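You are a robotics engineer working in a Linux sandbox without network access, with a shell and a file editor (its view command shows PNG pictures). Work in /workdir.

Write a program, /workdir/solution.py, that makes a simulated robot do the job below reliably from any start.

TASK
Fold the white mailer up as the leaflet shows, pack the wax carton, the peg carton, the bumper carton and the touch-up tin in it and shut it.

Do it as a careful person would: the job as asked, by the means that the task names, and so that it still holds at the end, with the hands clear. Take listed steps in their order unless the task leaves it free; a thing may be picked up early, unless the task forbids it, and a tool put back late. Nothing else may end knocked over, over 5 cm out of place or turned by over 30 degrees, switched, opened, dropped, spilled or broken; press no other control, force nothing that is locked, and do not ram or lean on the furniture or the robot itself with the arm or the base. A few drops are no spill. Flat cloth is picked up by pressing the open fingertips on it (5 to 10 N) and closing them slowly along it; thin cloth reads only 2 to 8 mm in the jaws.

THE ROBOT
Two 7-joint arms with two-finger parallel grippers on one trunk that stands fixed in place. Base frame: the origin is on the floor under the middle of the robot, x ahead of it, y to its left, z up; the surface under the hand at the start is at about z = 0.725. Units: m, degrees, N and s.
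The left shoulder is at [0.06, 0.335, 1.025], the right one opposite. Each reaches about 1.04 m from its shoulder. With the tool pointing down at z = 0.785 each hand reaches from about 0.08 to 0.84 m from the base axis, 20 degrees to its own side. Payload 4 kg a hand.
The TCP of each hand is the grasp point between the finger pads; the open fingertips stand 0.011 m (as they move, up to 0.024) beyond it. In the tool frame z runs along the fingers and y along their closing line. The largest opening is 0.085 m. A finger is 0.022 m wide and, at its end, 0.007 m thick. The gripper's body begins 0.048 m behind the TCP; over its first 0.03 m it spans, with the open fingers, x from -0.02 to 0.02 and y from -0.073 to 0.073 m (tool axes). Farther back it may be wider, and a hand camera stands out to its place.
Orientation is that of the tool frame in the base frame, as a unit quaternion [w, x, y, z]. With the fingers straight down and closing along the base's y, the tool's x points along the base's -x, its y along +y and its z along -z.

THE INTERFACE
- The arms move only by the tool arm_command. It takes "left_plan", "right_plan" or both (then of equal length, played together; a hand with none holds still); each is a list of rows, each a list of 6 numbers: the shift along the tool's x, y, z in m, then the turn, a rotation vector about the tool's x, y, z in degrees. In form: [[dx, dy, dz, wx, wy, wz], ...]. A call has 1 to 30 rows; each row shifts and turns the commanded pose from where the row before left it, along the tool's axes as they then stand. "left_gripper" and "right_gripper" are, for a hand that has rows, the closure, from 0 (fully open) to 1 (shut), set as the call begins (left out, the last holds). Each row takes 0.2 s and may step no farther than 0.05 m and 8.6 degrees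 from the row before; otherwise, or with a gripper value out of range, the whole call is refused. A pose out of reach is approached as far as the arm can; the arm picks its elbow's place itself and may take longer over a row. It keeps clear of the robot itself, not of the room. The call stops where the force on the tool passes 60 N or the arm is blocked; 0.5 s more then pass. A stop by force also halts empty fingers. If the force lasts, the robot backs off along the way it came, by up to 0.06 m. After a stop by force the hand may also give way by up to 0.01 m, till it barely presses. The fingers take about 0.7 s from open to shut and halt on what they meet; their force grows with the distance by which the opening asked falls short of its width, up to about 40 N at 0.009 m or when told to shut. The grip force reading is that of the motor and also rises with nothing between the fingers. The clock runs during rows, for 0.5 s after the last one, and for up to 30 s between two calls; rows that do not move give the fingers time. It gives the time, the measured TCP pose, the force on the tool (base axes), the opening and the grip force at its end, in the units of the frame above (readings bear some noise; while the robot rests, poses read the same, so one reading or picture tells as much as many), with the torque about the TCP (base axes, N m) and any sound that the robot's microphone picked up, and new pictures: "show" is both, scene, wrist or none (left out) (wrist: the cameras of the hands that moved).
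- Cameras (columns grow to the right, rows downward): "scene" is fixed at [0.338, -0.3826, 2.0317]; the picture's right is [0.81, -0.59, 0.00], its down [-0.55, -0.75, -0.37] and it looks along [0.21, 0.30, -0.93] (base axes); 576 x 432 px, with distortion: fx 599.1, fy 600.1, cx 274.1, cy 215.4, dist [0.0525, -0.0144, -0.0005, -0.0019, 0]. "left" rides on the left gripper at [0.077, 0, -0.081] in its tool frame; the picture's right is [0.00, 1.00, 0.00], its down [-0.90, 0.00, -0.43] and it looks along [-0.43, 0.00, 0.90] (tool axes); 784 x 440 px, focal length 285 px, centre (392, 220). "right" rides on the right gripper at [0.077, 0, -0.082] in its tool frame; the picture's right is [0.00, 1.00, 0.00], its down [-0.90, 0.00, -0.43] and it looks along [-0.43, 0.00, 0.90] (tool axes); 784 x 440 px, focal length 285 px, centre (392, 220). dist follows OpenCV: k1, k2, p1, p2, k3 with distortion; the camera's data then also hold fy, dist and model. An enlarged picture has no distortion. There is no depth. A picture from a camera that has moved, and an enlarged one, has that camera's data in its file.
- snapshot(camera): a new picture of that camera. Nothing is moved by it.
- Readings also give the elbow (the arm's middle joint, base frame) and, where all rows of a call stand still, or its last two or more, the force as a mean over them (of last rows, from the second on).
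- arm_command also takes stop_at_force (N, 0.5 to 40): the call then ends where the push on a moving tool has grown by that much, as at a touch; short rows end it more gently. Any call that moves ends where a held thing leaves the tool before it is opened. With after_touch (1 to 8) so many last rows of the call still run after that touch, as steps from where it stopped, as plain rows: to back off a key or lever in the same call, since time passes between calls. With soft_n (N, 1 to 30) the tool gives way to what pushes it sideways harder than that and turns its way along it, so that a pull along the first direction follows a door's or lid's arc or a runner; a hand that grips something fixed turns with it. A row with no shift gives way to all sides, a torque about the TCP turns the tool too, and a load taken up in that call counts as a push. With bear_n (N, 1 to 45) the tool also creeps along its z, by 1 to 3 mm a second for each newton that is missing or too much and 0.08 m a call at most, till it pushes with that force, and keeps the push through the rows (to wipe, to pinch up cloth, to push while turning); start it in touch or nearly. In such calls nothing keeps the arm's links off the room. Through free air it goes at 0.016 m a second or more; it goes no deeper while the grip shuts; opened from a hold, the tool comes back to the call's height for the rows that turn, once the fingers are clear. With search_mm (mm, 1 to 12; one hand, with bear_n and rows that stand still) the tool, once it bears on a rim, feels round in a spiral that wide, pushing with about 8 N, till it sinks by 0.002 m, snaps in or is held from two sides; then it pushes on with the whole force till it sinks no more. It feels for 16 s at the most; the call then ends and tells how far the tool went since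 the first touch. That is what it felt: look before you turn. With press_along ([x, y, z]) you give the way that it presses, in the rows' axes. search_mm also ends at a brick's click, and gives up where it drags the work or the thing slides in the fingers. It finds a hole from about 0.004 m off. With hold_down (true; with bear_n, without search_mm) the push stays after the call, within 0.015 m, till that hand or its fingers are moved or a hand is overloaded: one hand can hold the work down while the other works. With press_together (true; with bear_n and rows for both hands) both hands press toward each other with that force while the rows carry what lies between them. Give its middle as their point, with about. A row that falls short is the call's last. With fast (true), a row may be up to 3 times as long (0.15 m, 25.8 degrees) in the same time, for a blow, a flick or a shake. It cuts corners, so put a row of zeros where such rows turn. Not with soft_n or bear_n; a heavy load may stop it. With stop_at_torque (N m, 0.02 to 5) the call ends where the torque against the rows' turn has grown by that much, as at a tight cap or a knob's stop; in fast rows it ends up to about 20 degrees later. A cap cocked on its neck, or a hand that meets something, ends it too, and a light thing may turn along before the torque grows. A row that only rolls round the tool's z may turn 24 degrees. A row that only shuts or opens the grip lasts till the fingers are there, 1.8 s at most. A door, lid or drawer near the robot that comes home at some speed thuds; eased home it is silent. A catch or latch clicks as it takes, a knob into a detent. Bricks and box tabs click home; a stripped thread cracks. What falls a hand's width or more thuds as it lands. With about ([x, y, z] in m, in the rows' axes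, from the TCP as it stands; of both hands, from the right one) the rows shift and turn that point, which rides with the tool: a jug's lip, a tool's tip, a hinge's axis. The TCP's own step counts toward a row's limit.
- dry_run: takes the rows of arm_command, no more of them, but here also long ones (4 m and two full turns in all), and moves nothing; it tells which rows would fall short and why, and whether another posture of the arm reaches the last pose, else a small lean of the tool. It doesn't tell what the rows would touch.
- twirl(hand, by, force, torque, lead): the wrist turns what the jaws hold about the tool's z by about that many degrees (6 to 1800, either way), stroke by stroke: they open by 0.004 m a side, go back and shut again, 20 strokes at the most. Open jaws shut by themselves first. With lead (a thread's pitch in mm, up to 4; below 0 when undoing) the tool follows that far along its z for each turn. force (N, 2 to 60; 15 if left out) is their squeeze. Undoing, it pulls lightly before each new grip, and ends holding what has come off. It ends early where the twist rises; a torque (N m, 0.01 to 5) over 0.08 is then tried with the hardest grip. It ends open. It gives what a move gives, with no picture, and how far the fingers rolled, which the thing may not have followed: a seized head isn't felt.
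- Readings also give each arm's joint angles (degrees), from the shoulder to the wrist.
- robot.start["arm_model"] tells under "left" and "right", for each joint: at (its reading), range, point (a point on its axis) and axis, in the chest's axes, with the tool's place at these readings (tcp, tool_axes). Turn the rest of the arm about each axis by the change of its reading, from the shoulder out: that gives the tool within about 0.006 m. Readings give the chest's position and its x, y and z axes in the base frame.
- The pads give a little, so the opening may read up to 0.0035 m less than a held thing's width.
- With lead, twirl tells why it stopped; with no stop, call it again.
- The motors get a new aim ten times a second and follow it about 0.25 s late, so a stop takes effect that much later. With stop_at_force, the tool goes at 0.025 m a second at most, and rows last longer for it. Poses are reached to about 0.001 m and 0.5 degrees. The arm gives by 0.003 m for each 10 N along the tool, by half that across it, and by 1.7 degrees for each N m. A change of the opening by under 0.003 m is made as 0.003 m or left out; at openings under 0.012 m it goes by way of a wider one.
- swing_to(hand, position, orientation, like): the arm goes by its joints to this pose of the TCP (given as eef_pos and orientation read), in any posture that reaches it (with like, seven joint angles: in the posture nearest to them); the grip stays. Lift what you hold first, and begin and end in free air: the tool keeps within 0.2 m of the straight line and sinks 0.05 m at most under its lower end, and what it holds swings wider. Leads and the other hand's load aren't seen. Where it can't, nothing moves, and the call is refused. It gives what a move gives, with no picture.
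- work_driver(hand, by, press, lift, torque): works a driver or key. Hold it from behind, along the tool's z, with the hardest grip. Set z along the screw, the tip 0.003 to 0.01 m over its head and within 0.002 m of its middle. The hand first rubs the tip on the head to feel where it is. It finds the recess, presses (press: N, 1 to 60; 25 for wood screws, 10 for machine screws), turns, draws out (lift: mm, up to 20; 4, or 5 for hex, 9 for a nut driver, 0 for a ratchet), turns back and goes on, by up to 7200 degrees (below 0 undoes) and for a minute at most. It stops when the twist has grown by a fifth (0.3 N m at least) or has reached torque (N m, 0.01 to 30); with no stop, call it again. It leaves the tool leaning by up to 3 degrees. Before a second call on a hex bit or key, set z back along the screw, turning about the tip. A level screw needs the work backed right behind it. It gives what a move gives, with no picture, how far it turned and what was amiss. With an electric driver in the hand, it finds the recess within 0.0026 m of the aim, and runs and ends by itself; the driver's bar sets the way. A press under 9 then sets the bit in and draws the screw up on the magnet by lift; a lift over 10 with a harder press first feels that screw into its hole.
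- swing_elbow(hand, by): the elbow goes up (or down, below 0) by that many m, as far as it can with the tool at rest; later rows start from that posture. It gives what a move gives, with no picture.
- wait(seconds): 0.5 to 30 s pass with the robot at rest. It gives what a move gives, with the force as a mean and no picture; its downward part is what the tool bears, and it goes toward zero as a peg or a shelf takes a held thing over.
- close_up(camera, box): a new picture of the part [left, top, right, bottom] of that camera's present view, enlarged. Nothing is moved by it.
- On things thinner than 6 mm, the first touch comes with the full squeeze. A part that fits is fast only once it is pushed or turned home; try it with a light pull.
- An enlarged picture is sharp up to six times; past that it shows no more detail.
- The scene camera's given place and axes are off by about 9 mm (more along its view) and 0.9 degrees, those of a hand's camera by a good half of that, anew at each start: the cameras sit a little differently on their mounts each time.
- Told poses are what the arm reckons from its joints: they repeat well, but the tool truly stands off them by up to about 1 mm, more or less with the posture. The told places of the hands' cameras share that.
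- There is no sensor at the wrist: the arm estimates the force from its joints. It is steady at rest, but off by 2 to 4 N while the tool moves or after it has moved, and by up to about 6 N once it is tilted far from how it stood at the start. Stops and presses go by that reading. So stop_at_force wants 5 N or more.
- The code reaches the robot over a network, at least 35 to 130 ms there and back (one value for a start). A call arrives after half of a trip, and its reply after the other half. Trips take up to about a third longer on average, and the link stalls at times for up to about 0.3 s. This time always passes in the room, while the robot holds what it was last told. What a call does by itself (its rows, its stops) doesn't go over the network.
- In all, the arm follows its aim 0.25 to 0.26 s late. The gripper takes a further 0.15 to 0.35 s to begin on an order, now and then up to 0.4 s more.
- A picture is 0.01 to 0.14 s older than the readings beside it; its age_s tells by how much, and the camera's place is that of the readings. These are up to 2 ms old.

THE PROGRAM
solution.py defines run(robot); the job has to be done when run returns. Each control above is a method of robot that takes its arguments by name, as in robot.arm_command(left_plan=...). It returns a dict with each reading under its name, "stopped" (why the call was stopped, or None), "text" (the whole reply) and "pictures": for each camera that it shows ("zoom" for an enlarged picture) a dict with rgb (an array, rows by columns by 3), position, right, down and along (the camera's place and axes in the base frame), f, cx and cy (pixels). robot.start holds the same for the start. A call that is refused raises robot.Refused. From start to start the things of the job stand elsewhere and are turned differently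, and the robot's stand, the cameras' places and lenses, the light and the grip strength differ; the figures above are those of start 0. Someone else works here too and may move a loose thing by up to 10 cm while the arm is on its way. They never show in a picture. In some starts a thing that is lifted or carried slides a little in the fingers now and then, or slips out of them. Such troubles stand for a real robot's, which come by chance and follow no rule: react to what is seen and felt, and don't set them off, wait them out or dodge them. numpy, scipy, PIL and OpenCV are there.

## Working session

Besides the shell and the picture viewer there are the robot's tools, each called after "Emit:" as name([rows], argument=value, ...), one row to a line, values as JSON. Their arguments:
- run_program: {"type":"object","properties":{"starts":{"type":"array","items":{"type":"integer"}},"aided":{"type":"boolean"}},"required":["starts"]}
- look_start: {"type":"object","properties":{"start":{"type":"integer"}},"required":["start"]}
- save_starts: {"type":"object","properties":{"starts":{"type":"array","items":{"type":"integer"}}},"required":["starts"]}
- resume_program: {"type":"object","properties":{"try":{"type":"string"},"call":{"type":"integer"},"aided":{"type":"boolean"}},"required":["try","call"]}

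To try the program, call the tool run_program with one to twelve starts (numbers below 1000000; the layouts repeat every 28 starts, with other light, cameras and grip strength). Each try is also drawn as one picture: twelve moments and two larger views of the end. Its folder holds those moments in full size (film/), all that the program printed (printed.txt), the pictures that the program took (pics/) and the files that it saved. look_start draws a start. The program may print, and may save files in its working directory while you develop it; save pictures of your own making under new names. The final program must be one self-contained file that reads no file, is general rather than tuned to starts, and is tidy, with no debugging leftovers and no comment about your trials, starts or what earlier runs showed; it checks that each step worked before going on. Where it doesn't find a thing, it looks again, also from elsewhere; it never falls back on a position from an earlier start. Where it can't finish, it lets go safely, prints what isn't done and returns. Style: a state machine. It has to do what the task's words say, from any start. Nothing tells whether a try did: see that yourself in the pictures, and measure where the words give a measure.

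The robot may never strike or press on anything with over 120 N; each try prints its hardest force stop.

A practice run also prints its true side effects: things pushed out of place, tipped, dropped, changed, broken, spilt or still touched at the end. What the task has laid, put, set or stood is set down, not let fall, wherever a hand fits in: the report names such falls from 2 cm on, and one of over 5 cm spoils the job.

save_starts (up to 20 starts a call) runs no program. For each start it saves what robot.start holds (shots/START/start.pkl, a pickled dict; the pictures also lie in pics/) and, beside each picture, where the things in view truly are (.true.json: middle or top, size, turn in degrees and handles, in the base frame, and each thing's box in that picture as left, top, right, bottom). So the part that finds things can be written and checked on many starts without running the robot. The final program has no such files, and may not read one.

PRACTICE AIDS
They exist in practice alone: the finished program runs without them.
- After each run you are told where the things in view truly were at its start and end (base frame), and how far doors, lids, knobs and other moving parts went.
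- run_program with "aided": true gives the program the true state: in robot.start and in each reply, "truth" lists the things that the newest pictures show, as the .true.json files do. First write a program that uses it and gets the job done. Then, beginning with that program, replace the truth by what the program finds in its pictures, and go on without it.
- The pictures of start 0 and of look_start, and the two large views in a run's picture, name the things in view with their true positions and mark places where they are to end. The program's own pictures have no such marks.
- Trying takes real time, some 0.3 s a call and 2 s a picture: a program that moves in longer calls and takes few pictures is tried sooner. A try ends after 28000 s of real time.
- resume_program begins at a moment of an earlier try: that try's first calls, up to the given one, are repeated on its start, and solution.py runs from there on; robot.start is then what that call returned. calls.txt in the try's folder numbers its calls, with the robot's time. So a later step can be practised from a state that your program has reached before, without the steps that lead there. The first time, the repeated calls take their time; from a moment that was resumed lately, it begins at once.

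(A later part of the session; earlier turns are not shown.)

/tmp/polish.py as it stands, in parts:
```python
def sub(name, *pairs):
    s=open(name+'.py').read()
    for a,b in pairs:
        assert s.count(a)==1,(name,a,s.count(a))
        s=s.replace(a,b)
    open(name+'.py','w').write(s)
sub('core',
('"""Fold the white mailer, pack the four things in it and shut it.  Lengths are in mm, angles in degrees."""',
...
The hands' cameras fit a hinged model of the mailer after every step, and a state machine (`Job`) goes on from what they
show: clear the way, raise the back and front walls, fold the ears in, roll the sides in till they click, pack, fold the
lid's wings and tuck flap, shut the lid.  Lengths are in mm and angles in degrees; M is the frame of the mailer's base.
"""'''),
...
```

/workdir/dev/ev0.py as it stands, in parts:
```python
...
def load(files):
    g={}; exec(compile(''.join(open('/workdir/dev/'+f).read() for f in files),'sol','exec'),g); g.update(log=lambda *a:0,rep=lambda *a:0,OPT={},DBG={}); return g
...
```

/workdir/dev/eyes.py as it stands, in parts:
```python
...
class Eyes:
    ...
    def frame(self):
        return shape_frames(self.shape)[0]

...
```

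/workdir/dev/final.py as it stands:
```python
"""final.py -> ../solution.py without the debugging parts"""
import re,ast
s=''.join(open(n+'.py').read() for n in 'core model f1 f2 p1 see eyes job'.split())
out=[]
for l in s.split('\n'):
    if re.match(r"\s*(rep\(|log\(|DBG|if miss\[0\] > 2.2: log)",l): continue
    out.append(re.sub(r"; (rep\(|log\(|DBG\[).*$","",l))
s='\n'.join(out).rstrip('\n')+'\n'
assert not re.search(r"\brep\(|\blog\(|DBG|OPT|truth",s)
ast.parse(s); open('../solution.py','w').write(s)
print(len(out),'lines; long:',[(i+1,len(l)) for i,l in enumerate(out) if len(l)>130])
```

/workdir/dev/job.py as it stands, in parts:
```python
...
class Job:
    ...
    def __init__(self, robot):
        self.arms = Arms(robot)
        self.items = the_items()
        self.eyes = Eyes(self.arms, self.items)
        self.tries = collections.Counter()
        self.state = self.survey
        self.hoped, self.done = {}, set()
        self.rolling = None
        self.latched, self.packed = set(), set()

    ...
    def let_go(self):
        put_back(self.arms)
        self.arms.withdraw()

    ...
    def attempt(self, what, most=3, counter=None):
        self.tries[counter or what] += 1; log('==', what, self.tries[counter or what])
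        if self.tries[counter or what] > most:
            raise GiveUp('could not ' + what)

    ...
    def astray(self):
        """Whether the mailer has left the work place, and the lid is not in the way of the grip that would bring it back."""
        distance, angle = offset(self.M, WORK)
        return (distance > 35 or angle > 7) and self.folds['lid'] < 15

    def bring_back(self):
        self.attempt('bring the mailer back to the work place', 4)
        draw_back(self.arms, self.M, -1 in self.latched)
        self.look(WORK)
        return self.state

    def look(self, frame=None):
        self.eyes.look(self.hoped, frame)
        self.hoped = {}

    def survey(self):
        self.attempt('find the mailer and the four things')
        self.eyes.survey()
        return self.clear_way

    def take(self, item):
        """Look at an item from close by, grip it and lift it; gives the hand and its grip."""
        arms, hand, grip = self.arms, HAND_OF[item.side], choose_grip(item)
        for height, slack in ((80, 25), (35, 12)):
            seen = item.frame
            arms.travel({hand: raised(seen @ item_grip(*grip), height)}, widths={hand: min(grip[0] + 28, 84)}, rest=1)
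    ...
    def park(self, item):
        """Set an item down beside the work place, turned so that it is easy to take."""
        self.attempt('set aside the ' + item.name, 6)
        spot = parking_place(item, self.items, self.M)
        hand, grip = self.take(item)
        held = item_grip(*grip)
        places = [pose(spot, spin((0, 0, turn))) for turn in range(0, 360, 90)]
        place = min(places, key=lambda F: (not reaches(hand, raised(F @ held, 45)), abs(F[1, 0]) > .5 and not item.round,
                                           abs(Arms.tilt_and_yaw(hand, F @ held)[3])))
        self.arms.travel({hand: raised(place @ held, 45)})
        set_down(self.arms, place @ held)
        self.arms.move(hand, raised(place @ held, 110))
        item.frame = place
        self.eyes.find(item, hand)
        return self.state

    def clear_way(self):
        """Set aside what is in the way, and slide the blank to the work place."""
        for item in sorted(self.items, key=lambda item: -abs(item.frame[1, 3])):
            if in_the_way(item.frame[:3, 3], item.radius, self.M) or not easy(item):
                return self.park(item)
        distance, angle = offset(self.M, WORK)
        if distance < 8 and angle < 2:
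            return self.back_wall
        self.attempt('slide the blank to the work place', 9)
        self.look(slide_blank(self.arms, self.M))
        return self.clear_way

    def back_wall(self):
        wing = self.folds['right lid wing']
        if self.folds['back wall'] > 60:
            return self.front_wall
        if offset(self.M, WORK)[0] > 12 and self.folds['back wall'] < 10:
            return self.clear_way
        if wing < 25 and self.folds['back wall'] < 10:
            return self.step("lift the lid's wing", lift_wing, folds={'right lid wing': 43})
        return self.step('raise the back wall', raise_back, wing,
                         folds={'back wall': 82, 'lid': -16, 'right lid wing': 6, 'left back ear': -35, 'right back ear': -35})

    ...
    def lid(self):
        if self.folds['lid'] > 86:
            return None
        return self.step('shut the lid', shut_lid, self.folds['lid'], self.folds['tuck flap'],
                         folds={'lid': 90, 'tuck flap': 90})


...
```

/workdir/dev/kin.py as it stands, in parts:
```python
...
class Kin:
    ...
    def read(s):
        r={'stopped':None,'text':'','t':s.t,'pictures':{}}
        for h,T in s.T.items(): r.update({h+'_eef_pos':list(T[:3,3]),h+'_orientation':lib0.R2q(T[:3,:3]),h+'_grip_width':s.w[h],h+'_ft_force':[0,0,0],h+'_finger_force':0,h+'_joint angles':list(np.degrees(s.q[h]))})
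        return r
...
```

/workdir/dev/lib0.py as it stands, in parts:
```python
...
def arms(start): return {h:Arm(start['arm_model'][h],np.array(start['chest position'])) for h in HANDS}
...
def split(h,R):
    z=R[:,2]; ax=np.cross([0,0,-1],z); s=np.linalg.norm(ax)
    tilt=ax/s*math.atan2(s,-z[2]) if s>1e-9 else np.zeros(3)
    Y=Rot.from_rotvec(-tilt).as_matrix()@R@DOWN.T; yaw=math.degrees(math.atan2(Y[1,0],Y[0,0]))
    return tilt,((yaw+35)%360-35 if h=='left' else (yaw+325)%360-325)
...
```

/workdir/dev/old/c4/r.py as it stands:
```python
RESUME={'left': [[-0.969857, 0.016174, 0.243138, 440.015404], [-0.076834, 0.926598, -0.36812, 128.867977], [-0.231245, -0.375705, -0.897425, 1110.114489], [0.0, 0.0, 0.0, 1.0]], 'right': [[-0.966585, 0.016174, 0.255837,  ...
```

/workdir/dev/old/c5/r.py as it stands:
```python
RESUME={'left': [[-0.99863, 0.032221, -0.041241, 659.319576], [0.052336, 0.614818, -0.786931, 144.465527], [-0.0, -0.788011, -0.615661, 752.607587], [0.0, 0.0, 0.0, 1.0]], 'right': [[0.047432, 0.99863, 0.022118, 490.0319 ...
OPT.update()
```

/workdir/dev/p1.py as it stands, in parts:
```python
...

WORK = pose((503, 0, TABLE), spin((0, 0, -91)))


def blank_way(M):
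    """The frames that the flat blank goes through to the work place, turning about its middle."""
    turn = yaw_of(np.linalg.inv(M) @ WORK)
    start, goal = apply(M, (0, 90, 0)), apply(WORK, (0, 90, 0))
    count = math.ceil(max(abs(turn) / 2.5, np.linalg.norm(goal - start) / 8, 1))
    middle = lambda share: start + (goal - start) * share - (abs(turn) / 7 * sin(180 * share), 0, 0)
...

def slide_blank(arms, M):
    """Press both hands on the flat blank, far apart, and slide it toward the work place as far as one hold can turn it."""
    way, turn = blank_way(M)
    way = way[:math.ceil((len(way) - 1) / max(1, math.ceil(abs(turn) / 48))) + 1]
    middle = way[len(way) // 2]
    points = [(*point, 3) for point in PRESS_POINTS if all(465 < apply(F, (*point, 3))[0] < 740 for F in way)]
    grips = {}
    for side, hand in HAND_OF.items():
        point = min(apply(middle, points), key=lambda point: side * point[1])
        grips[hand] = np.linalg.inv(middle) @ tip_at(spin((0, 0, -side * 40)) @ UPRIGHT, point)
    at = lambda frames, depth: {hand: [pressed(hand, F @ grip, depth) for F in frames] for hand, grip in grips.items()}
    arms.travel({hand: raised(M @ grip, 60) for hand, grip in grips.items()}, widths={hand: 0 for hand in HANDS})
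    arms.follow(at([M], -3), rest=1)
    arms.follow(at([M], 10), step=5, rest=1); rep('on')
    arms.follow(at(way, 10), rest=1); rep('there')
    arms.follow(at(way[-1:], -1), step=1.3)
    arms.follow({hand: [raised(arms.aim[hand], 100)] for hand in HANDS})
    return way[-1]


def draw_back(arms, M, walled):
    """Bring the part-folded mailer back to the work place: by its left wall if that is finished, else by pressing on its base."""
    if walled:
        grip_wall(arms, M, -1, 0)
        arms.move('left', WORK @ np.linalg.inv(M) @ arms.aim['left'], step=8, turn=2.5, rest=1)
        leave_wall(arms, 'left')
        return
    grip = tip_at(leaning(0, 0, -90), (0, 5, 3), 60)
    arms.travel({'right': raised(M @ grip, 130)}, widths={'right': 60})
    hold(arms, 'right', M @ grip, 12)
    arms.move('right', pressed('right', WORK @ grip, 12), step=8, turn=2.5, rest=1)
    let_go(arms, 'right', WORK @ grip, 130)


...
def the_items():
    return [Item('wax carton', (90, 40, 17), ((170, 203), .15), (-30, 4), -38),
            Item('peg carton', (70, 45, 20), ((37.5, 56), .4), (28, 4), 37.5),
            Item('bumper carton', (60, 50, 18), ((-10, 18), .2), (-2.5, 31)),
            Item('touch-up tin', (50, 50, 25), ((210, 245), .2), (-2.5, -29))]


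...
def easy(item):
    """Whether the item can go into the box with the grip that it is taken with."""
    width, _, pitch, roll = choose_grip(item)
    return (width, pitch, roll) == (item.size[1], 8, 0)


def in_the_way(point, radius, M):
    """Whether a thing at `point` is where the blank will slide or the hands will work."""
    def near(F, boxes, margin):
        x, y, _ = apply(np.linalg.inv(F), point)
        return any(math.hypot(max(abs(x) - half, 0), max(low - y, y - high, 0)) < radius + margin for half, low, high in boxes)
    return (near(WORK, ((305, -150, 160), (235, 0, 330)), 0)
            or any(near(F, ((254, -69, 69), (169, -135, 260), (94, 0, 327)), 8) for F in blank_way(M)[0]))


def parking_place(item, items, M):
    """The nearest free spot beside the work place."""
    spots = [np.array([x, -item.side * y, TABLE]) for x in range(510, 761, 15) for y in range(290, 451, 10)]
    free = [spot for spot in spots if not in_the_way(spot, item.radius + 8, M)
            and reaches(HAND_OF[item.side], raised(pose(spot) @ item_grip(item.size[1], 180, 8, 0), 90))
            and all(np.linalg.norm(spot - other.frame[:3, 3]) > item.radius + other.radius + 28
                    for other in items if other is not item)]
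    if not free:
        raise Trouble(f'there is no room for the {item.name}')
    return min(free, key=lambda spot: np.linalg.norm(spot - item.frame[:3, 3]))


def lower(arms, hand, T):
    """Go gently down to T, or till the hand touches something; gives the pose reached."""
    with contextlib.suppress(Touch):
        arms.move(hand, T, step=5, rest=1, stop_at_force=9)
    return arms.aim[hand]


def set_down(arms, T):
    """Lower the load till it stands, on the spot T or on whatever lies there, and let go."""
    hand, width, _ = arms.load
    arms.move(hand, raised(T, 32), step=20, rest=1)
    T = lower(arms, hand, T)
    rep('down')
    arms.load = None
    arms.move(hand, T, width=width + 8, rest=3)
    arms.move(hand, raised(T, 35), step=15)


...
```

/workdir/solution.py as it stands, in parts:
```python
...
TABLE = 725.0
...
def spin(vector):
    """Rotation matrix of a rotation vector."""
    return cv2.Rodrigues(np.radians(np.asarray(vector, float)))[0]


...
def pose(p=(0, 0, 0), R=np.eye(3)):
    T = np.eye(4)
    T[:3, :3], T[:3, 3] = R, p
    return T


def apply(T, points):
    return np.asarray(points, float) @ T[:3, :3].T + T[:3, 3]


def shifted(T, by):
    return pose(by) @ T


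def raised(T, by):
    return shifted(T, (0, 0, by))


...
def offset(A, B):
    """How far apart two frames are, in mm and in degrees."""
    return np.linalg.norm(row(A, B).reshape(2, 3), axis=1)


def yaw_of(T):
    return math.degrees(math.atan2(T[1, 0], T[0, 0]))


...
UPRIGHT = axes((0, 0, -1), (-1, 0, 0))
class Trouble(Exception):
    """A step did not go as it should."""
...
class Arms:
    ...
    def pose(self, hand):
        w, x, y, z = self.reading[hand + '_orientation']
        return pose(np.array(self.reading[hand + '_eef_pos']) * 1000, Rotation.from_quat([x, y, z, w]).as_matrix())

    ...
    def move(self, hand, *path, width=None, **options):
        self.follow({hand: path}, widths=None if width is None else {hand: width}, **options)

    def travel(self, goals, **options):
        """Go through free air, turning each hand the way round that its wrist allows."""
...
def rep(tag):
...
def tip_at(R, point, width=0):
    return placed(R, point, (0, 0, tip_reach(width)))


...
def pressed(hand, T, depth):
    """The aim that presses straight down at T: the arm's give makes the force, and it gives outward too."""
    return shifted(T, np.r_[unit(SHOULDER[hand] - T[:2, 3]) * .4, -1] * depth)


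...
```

View /tmp/m.png

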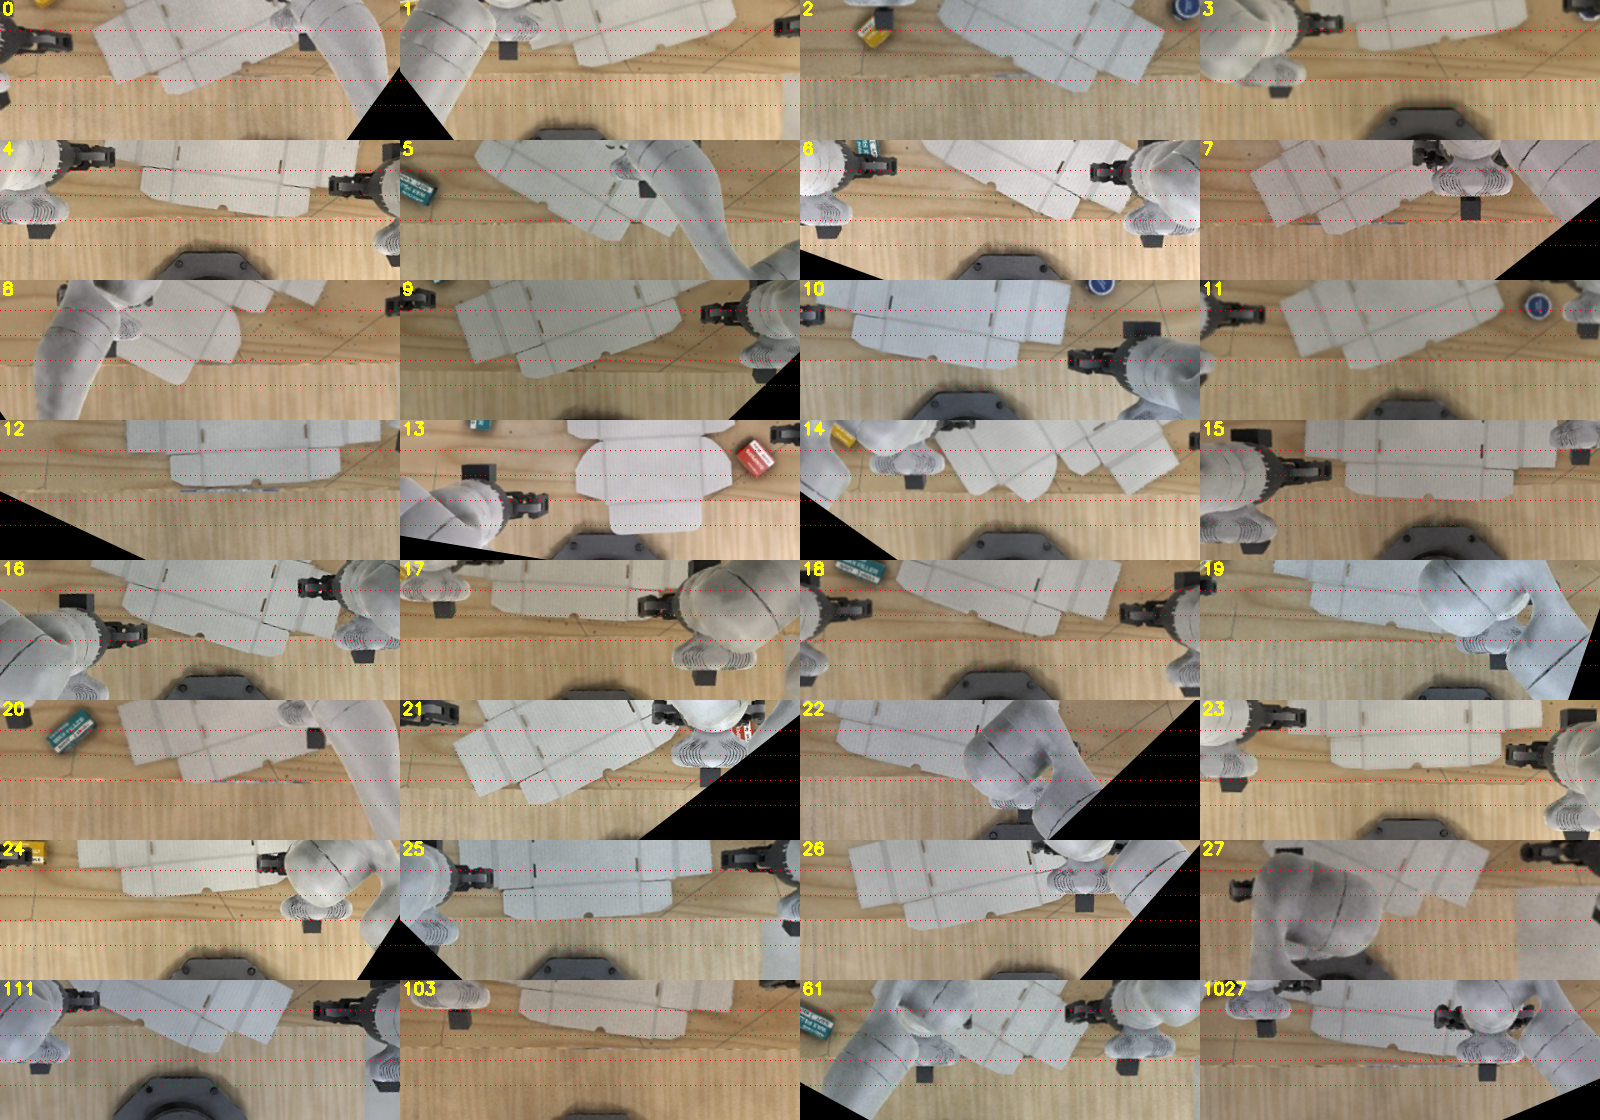

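```bash
cd /workdir/dev; cat > /tmp/p2.py <<'E'
exec(open('/tmp/polish.py').read().split("sub('core'")[0])
sub('p1',
('''WORK = pose((503, 0, TABLE), spin((0, 0, -91)))


def blank_way(M):
    """The frames that the flat blank goes through to the work place, turning about its middle."""
    turn = yaw_of(np.linalg.inv(M) @ WORK)
    start, goal = apply(M, (0, 90, 0)), apply(WORK, (0, 90, 0))
''','''# The work place that suits the arms best.
WORK = pose((503, 0, TABLE), spin((0, 0, -91)))
# What the flat blank covers, and what the hands need around it: boxes of (half width, from y, to y).
BLANK = ((254, -69, 69), (169, -135, 260), (94, 0, 327))
ELBOW_ROOM = ((305, -150, 160), (235, 0, 330))


def near(point, frame, boxes, margin):
    x, y, _ = apply(np.linalg.inv(frame), point)
    return any(math.hypot(max(abs(x) - half, 0), max(low - y, y - high, 0)) < margin for half, low, high in boxes)


def lower(arms, hand, T):
    """Go gently down to T, or till the hand touches something; gives the pose reached."""
    with contextlib.suppress(Touch):
        arms.move(hand, T, step=5, rest=1, stop_at_force=9)
    return arms.aim[hand]


def bare_line(M, items):
    """Points beside the blank and the items, from near to far, across where the table's front edge may be."""
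    def bare(point):
        return not near(point, M, BLANK, 30) and all(math.dist(point, item.frame[:3, 3]) > item.radius + 35 for item in items)

    lines = [[np.array([x, side * y, TABLE]) for x in range(425, 501, 15)] for y in range(200, 441, 20) for side in (1, -1)]
    return max(([point for point in line if bare(point)] for line in lines), key=len)


def feel_work_place(arms, line):
    """Touch down along `line` till the table is felt; gives the nearest work place that has the whole base on the table."""
    for point in line:
        hand, T = 'left' if point[1] > 0 else 'right', tip_at(UPRIGHT, point)
        arms.travel({hand: raised(T, 40)}, widths={hand: 0})
        felt = lower(arms, hand, raised(T, -12))[2, 3] > T[2, 3] - 8; rep(f'probe {point} {felt} {arms.pose(hand)[2, 3] - T[2, 3]:.1f}')
        arms.move(hand, raised(T, 130 if felt else 40))
        if felt:
            return shifted(WORK, (point[0] - 425, 0, 0))
    raise Trouble("the table's edge is not found")


def blank_way(M, work):
    """The frames that the flat blank goes through to the work place, turning about its middle."""
    turn = yaw_of(np.linalg.inv(M) @ work)
    start, goal = apply(M, (0, 90, 0)), apply(work, (0, 90, 0))
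'''),
('def slide_blank(arms, M):','def slide_blank(arms, M, work):'),
('way, turn = blank_way(M)','way, turn = blank_way(M, work)'),
('all(465 < apply(F, (*point, 3))[0] < 740 for F in way)','all(work[0, 3] - 38 < apply(F, (*point, 3))[0] < 740 for F in way)'),
('def draw_back(arms, M, walled):','def draw_back(arms, M, work, walled):'),
("arms.move('left', WORK @","arms.move('left', work @"),
("pressed('right', WORK @ grip, 12)","pressed('right', work @ grip, 12)"),
("let_go(arms, 'right', WORK @ grip, 130)","let_go(arms, 'right', work @ grip, 130)"),
('''def in_the_way(point, radius, M):
    """Whether a thing at `point` is where the blank will slide or the hands will work."""
    def near(F, boxes, margin):
        x, y, _ = apply(np.linalg.inv(F), point)
        return any(math.hypot(max(abs(x) - half, 0), max(low - y, y - high, 0)) < radius + margin for half, low, high in boxes)
    return (near(WORK, ((305, -150, 160), (235, 0, 330)), 0)
            or any(near(F, ((254, -69, 69), (169, -135, 260), (94, 0, 327)), 8) for F in blank_way(M)[0]))
''','''def in_the_way(point, radius, M, work):
    """Whether a thing at `point` is where the blank will slide or the hands will work."""
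    return near(point, work, ELBOW_ROOM, radius) or any(near(point, F, BLANK, radius + 8) for F in blank_way(M, work)[0])
'''),
('def parking_place(item, items, M):','def parking_place(item, items, M, work):'),
('for x in range(510, 761, 15) for y','for x in np.arange(work[0, 3] + 7, 761, 15) for y'),
('in_the_way(spot, item.radius + 8, M)','in_the_way(spot, item.radius + 8, M, work)'),
('''def lower(arms, hand, T):
    """Go gently down to T, or till the hand touches something; gives the pose reached."""
    with contextlib.suppress(Touch):
        arms.move(hand, T, step=5, rest=1, stop_at_force=9)
    return arms.aim[hand]


def set_down''','def set_down'),
)
sub('job',
('        self.state = self.survey\n','        self.state, self.work = self.survey, WORK\n'),
('''        distance, angle = offset(self.M, WORK)
        return (distance''','''        distance, angle = offset(self.M, self.work)
        return (distance'''),
('''draw_back(self.arms, self.M, -1 in self.latched)
        self.look(WORK)''','''draw_back(self.arms, self.M, self.work, -1 in self.latched)
        self.look(self.work)'''),
('''        self.eyes.survey()
        return self.clear_way
''','''        self.eyes.survey()
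        return self.work_place

    def work_place(self):
        self.attempt("find the table's edge")
        self.work = feel_work_place(self.arms, bare_line(self.M, self.items))
        return self.clear_way
'''),
('parking_place(item, self.items, self.M)','parking_place(item, self.items, self.M, self.work)'),
('item.radius, self.M) or not','item.radius, self.M, self.work) or not'),
('''        distance, angle = offset(self.M, WORK)
        if distance < 8''','''        distance, angle = offset(self.M, self.work)
        if distance < 8'''),
('slide_blank(self.arms, self.M))','slide_blank(self.arms, self.M, self.work))'),
('if offset(self.M, WORK)[0] > 12','if offset(self.M, self.work)[0] > 12'),
)
sub('core',('show: clear the way, raise the back and front walls, fold the ears in, roll the sides in till they click, pack, fold the\nlid\'s wings and tuck flap, shut the lid.  Lengths are in mm and angles in degrees; M is the frame of the mailer\'s base.',
'show: feel for the table\'s edge, clear the way, raise the back and front walls, fold the ears in, roll the sides in till\nthey click, pack, fold the lid\'s wings and tuck flap, shut the lid.\n\nLengths are in mm and angles in degrees; M is the frame of the mailer\'s base.'))
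E
python3 /tmp/p2.py; grep -n "WORK\b" job.py p1.py eyes.py | cut -c1-110; python3 final.py; cat > ev11.py <<'E'
"""the planning for every layout, from the true places: probe line, parking, press points"""
import sys,json,importlib.util,numpy as np
sp=importlib.util.spec_from_file_location('s','/workdir/solution.py'); S=importlib.util.module_from_spec(sp); sp.loader.exec_module(S)
for n in range(28):
    T={}
    for c in ('left','right','scene'):
        d=json.load(open(f'/workdir/shots/{n}/pics/000_{c}.true.json')); d=d if isinstance(d,list) else d.get('things',d); T.update({t['name']:t for t in d})
    F=lambda t:S.pose((t['centre'][0]*1e3,t['centre'][1]*1e3,725),S.spin((0,0,t['yaw'])))
    items=[i for i in S.the_items() if i.name in T]
    for i in items: i.frame=F(T[i.name])
    M0=F(T['white mailer']); line=S.bare_line(M0,items); o=[]
    for dx in ((0,15) if n!=27 else (30,45,60)):
        work=S.shifted(S.WORK,(dx,0,0)); M=M0; k=0
        for i in items: i.frame=F(T[i.name])
        try:
            for _ in range(8):
                i=next((i for i in sorted(items,key=lambda i:-abs(i.frame[1,3])) if S.in_the_way(i.frame[:3,3],i.radius,M,work) or not S.easy(i)),None)
                if i is None: break
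                i.frame=S.pose(S.parking_place(i,items,M,work)); k+=1
            way,turn=S.blank_way(M,work); m=max(1,int(np.ceil(abs(turn)/48))); L=int(np.ceil((len(way)-1)/m))
            sp_=[]
            for j in range(m):
                w=way[j*L:j*L+L+1]; P=[(*p,3) for p in S.PRESS_POINTS if all(work[0,3]-38<S.apply(G,(*p,3))[0]<740 for G in w)]
                ys=S.apply(w[len(w)//2],P)[:,1]; sp_.append(int(np.ptp(ys)))
            o.append(f'+{dx}: parks {k} span {sp_}')
        except Exception as e: o.append(f'+{dx}: {e}')
    print(n,len(items),len(line),int(line[0][1]),*o)
E
python3 ev11.py
```

```text
job.py:13:        self.state, self.work = self.survey, WORK
p1.py:6:WORK = pose((503, 0, TABLE), spin((0, 0, -91)))
p1.py:41:            return shifted(WORK, (point[0] - 425, 0, 0))
eyes.py:17:WORK_VIEWS = [(viewpoints(WORK, (250, -40, 400), (0, 30, 60), 180), (-65, 55, -88, 103, 15, 52, 80)
eyes.py:18:              (viewpoints(WORK, (150, -160, 440), (0, 30, 70), -90), (-48, 35, -106, 98, 35, 66, 11
1629 lines; long: []
0 4 6 260 +0: parks 3 span [373] +15: parks 3 span [373]
1 4 6 200 +0: parks 2 span [426] +15: parks 2 span [426]
2 4 6 340 +0: parks 2 span [381] +15: parks 2 span [381]
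3 4 6 240 +0: parks 2 span [429] +15: parks 2 span [429]
4 4 6 240 +0: parks 3 span [428] +15: parks 3 span [428]
5 4 6 -240 +0: parks 1 span [383] +15: parks 1 span [383]
6 4 6 340 +0: parks 2 span [417] +15: parks 2 span [416]
7 4 6 -220 +0: parks 3 span [421] +15: parks 3 span [375]
8 4 6 -240 +0: parks 1 span [407, 399, 427, 386] +15: parks 1 span [407, 399, 427, 386]
9 4 6 -200 +0: parks 2 span [425] +15: parks 2 span [424]
10 4 6 -200 +0: parks 2 span [428] +15: parks 2 span [428]
11 4 6 280 +0: parks 3 span [422] +15: parks 3 span [374]
12 4 6 200 +0: parks 2 span [429] +15: parks 2 span [429]
13 4 6 200 +0: parks 3 span [359, 355, 436, 394] +15: parks 3 span [291, 355, 436, 394]
14 4 6 200 +0: parks 3 span [406, 433, 390] +15: parks 3 span [406, 433, 390]
15 4 6 220 +0: parks 3 span [429] +15: parks 3 span [429]
16 4 6 220 +0: parks 3 span [424] +15: parks 3 span [370]
17 4 6 -240 +0: parks 1 span [429] +15: parks 2 span [429]
18 4 6 -280 +0: parks 2 span [423] +15: parks 3 span [424]
19 4 6 220 +0: parks 1 span [428] +15: parks 1 span [428]
20 4 6 320 +0: parks 2 span [426] +15: parks 2 span [425]
21 4 6 -200 +0: parks 4 span [377] +15: parks 4 span [379]
22 4 6 -200 +0: parks 3 span [426] +15: parks 3 span [427]
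23 4 6 240 +0: parks 3 span [429] +15: parks 3 span [429]
24 4 6 -220 +0: parks 2 span [429] +15: parks 2 span [429]
25 4 6 -260 +0: parks 3 span [429] +15: parks 3 span [429]
26 4 6 -260 +0: parks 2 span [427] +15: parks 2 span [428]
27 4 6 -220 +30: parks 2 span [363] +45: parks 2 span [363] +60: parks 2 span [363]
```

```bash
cd /workdir/dev; ls; cat r.py; cat all.sh; wc -l *.py; ls /workdir
```

```text
aided.py
aims.txt
all.sh
core.py
dat.py
dbg.py
dbg2.py
drop.sh
ds.py
edge.py
ev0.py
ev1.py
ev10.py
ev11.py
ev2.py
ev3.py
ev3b.py
ev4.py
ev5.py
ev6.py
ev7.py
ev8.py
ev9.py
eyes.py
f1.py
f2.py
final.py
job.py
kin.py
kplan.py
last.sh
lib0.py
log.txt
lrun.py
lsim.py
mk.sh
model.py
mont.py
old
p1.py
r.py
rect.py
res.py
see.py
show.sh
sum.sh
t1.py
OPT.update(watch='^(held|shut|80|100|120|140|163|straight|wing)', until='front wall|back wall 2|slide the blank to the work place 3')
#!/bin/bash
cd /workdir/dev; ./mk.sh core.py dbg.py r.py model.py f1.py f2.py p1.py see.py eyes.py job.py dbg2.py
    51 aided.py
   280 core.py
    12 dat.py
    39 dbg.py
    74 dbg2.py
    17 ds.py
    17 edge.py
     8 ev0.py
    39 ev1.py
    25 ev10.py
    27 ev11.py
    21 ev2.py
    11 ev3.py
    16 ev3b.py
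    16 ev4.py
    40 ev5.py
    30 ev6.py
    17 ev7.py
    16 ev8.py
    16 ev9.py
   125 eyes.py
   333 f1.py
   112 f2.py
    11 final.py
   259 job.py
    57 kin.py
    19 kplan.py
   152 lib0.py
    24 lrun.py
   179 lsim.py
    38 model.py
    14 mont.py
   227 p1.py
     1 r.py
    20 rect.py
    14 res.py
   264 see.py
    11 t1.py
  2632 total
__pycache__
dev
log.txt
pics
runs
shots
solution.py
start0
```

```bash
cd /workdir/dev; cat job.py
```

```text
# ---------------------------------------------------------------- the job

class Job:
    """The state machine.  A state does one step if the last look shows that it is still needed, and gives the next state."""

    def __init__(self, robot):
        self.arms = Arms(robot)
        self.items = the_items()
        self.eyes = Eyes(self.arms, self.items)
        self.tries = collections.Counter()
        self.state, self.work = self.survey, WORK
        self.hoped, self.done = {}, set()
        self.rolling = None
        self.latched, self.packed = set(), set()

    @property
    def M(self):
        return self.eyes.frame

    @property
    def folds(self):
        return self.eyes.folds

    def run(self):
        while self.state:
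            try:
                self.state = self.state()
            except Trouble as trouble:
                log('!! TROUBLE', trouble)
                self.attempt(f'get on ({trouble})', 12, 'troubles')
                self.let_go()
                with contextlib.suppress(Trouble):
                    if self.state != self.survey:
                        self.look()

    def let_go(self):
        put_back(self.arms)
        self.arms.withdraw()

    def undone(self):
        folding = ['folding the mailer up'] if len(self.latched) < 2 else []
        packing = [f'packing the {item.name}' for item in self.items if item not in self.packed]
        return ', '.join([*folding, *packing, 'shutting the lid'])

    def attempt(self, what, most=3, counter=None):
        self.tries[counter or what] += 1; log('==', what, self.tries[counter or what])
        if self.tries[counter or what] > most:
            raise GiveUp('could not ' + what)

    def step(self, what, action, *arguments, folds):
        """Do one step on the mailer and look whether it has given these folds."""
        if self.astray():
            return self.bring_back()
        self.attempt(what)
        self.hoped = folds
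        action(self.arms, self.M, *arguments)
        self.done.add(what)
        self.look()
        return self.state

    def astray(self):
        """Whether the mailer has left the work place, and the lid is not in the way of the grip that would bring it back."""
        distance, angle = offset(self.M, self.work)
        return (distance > 35 or angle > 7) and self.folds['lid'] < 15

    def bring_back(self):
        self.attempt('bring the mailer back to the work place', 4)
        draw_back(self.arms, self.M, self.work, -1 in self.latched)
        self.look(self.work)
        return self.state

    def look(self, frame=None):
        self.eyes.look(self.hoped, frame)
        self.hoped = {}

    def survey(self):
        self.attempt('find the mailer and the four things')
        self.eyes.survey()
        return self.work_place

    def work_place(self):
        self.attempt("find the table's edge")
        self.work = feel_work_place(self.arms, bare_line(self.M, self.items))
        return self.clear_way

    def take(self, item):
        """Look at an item from close by, grip it and lift it; gives the hand and its grip."""
        arms, hand, grip = self.arms, HAND_OF[item.side], choose_grip(item)
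        for height, slack in ((80, 25), (35, 12)):
            seen = item.frame
            arms.travel({hand: raised(seen @ item_grip(*grip), height)}, widths={hand: min(grip[0] + 28, 84)}, rest=1)
            self.eyes.find(item, hand)
            if max(offset(seen, item.frame)) > slack:
                raise Trouble(f'the {item.name} has been moved')
        T = item.frame @ item_grip(*grip)
        arms.move(hand, raised(T, 28), T, step=5, rest=1, stop_at_force=8)
        arms.move(hand, T, width=grip[0] - 5, rest=4); rep(f'grip {grip}')
        arms.load = hand, grip[0], T
        arms.move(hand, raised(T, 10), raised(T, 45), step=15); rep('up')
        return hand, grip

    def park(self, item):
        """Set an item down beside the work place, turned so that it is easy to take."""
        self.attempt('set aside the ' + item.name, 6)
        spot = parking_place(item, self.items, self.M, self.work)
        hand, grip = self.take(item)
        held = item_grip(*grip)
        places = [pose(spot, spin((0, 0, turn))) for turn in range(0, 360, 90)]
        place = min(places, key=lambda F: (not reaches(hand, raised(F @ held, 45)), abs(F[1, 0]) > .5 and not item.round,
                                           abs(Arms.tilt_and_yaw(hand, F @ held)[3])))
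        self.arms.travel({hand: raised(place @ held, 45)})
        set_down(self.arms, place @ held)
        self.arms.move(hand, raised(place @ held, 110))
        item.frame = place
        self.eyes.find(item, hand)
        return self.state

    def clear_way(self):
        """Set aside what is in the way, and slide the blank to the work place."""
        for item in sorted(self.items, key=lambda item: -abs(item.frame[1, 3])):
            if in_the_way(item.frame[:3, 3], item.radius, self.M, self.work) or not easy(item):
                return self.park(item)
        distance, angle = offset(self.M, self.work)
        if distance < 8 and angle < 2:
            return self.back_wall
        self.attempt('slide the blank to the work place', 9)
        self.look(slide_blank(self.arms, self.M, self.work))
        return self.clear_way

    def back_wall(self):
        wing = self.folds['right lid wing']
        if self.folds['back wall'] > 60:
            return self.front_wall
        if offset(self.M, self.work)[0] > 12 and self.folds['back wall'] < 10:
            return self.clear_way
        if wing < 25 and self.folds['back wall'] < 10:
            return self.step("lift the lid's wing", lift_wing, folds={'right lid wing': 43})
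        return self.step('raise the back wall', raise_back, wing,
                         folds={'back wall': 82, 'lid': -16, 'right lid wing': 6, 'left back ear': -35, 'right back ear': -35})

    def front_wall(self):
        if self.folds['front wall'] > 65:
            return self.ears
        return self.step('raise the front wall', raise_front,
                         folds={'front wall': 86, 'left front ear': -38, 'right front ear': -38})

    def ears(self):
        for side in (1, -1):
            what = f'fold the {HAND_OF[side]} ears in'
            ears = {end: name for end, name in ((1, f'{HAND_OF[side]} back ear'), (-1, f'{HAND_OF[side]} front ear'))
                    if self.folds[name] < 60 or what not in self.done}
            if ears:
                return self.step(what, fold_ears, side, list(ears), folds=dict.fromkeys(ears.values(), 83))
        return self.lift_sides

    def lift_sides(self):
        for side in (1, -1):
            if self.folds[HAND_OF[side] + ' outer wall'] < 25:
                return self.step(f'lift the {HAND_OF[side]} side', lift_side, side, folds={HAND_OF[side] + ' outer wall': 40})
        what = 'stand the front wall upright'
        if what in self.done and self.folds['front wall'] > 84:
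            return self.roll_sides
        return self.step(what, stand_front, 90 - self.folds['front wall'], folds={'front wall': 87})

    def roll_sides(self):
        """A side is finished when both of its tabs have been heard to click."""
        if self.rolling and self.arms.clicks >= 2:
            self.latched.add(self.rolling)
        side = next((side for side in (-1, 1) if side not in self.latched), None)
        if side is None:
            return self.pack
        if side != self.rolling:
            self.rolling, self.arms.clicks = side, 0
        name = HAND_OF[side]
        folds = {f'{name} outer wall': 90, f'{name} inner wall': 180, f'{name} front ear': 90, f'{name} back ear': 90,
                 'front wall': 90, 'back wall': 89, 'lid': -20}
        if self.folds[f'{name} outer wall'] > 75:
            return self.step(f'latch the {name} side', press_side, side, folds=folds)
        if side < 0:
            return self.step('roll the left side in', roll_left, 90 - self.folds['back wall'], folds=folds)
        return self.step('roll the right side in', roll_right, folds=folds)

    def pack(self):
        """An item is packed when it has been set down and is then seen in the box."""
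        item = next((item for item in self.items if not (item in self.packed and self.eyes.inside(item))), None)
        if item is None:
            return self.wings
        if self.astray():
            return self.bring_back()
        hand, place = HAND_OF[item.side], self.eyes.place(item)
        if self.eyes.inside(item):
            self.put_right(item, place)
        elif all(abs(place) < (200, 130)):
            self.attempt(f'draw the {item.name} away from the mailer')
            drag(self.arms, self.M, place, (np.sign(place[0]) * 240, place[1]))
        elif easy(item):
            self.carry_in(item, hand)
        else:
            return self.park(item)
        self.look()
        return self.pack

    def carry_in(self, item, hand):
        self.attempt('pack the ' + item.name, 6)
        gate = lambda T: pose(apply(self.M, (item.side * 300, -30, 125)), T[:3, :3])
        self.arms.travel({hand: gate(item.frame @ item_grip(*choose_grip(item)))})
        hand, (width, _, pitch, _) = self.take(item)
        T = self.M @ pose((*item.place, 3), spin((0, 0, -90))) @ item_grip(width, 0, pitch, 0)
        self.arms.travel({hand: raised(gate(T), -55)})
        self.arms.move(hand, gate(T), raised(T, 95))
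        set_down(self.arms, T)
        if item.slide:
            slide_aside(self.arms, hand, self.M, item)
        leave_box(self.arms, hand, self.M)
        self.packed.add(item)

    def put_right(self, item, place):
        """An item that has slipped into the box is drawn to where it was to be set down; failing that, it stays as it lies."""
        self.tries[item] += 1; log('== put right', item.name, place)
        miss = math.dist(place, item.place)
        if miss > 14 and self.tries[item] <= 2:
            drag(self.arms, self.M, place, item.place)
            return
        self.packed.add(item)
        if item.slide and miss < 20:
            self.arms.travel({'right': self.M @ pusher((0, item.place[1], 130))}, widths={'right': 0})
            slide_aside(self.arms, 'right', self.M, item)
            leave_box(self.arms, 'right', self.M)

    def wings(self):
        for side in (-1, 1):
            wing = HAND_OF[side] + ' lid wing'
            if self.folds[wing] < 84:
                return self.step(f'fold the {wing}', fold_wing, side, self.folds['lid'], self.folds['tuck flap'],
                                 folds={wing: 91, 'lid': -13, 'tuck flap': 0})
        return self.tuck

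    def tuck(self):
        if self.folds['tuck flap'] > 40:
            return self.lid
        return self.step('fold the tuck flap', bend_tuck, self.folds['lid'], self.folds['tuck flap'],
                         folds={'tuck flap': 59, 'lid': -13})

    def lid(self):
        if self.folds['lid'] > 86:
            return None
        return self.step('shut the lid', shut_lid, self.folds['lid'], self.folds['tuck flap'],
                         folds={'lid': 90, 'tuck flap': 90})


def run(robot):
    job = Job(robot)
    try:
        job.run()
    except Exception as reason:
        job.let_go()
        print(f'Stopped: {reason}.  Not done: {job.undone()}.')
```

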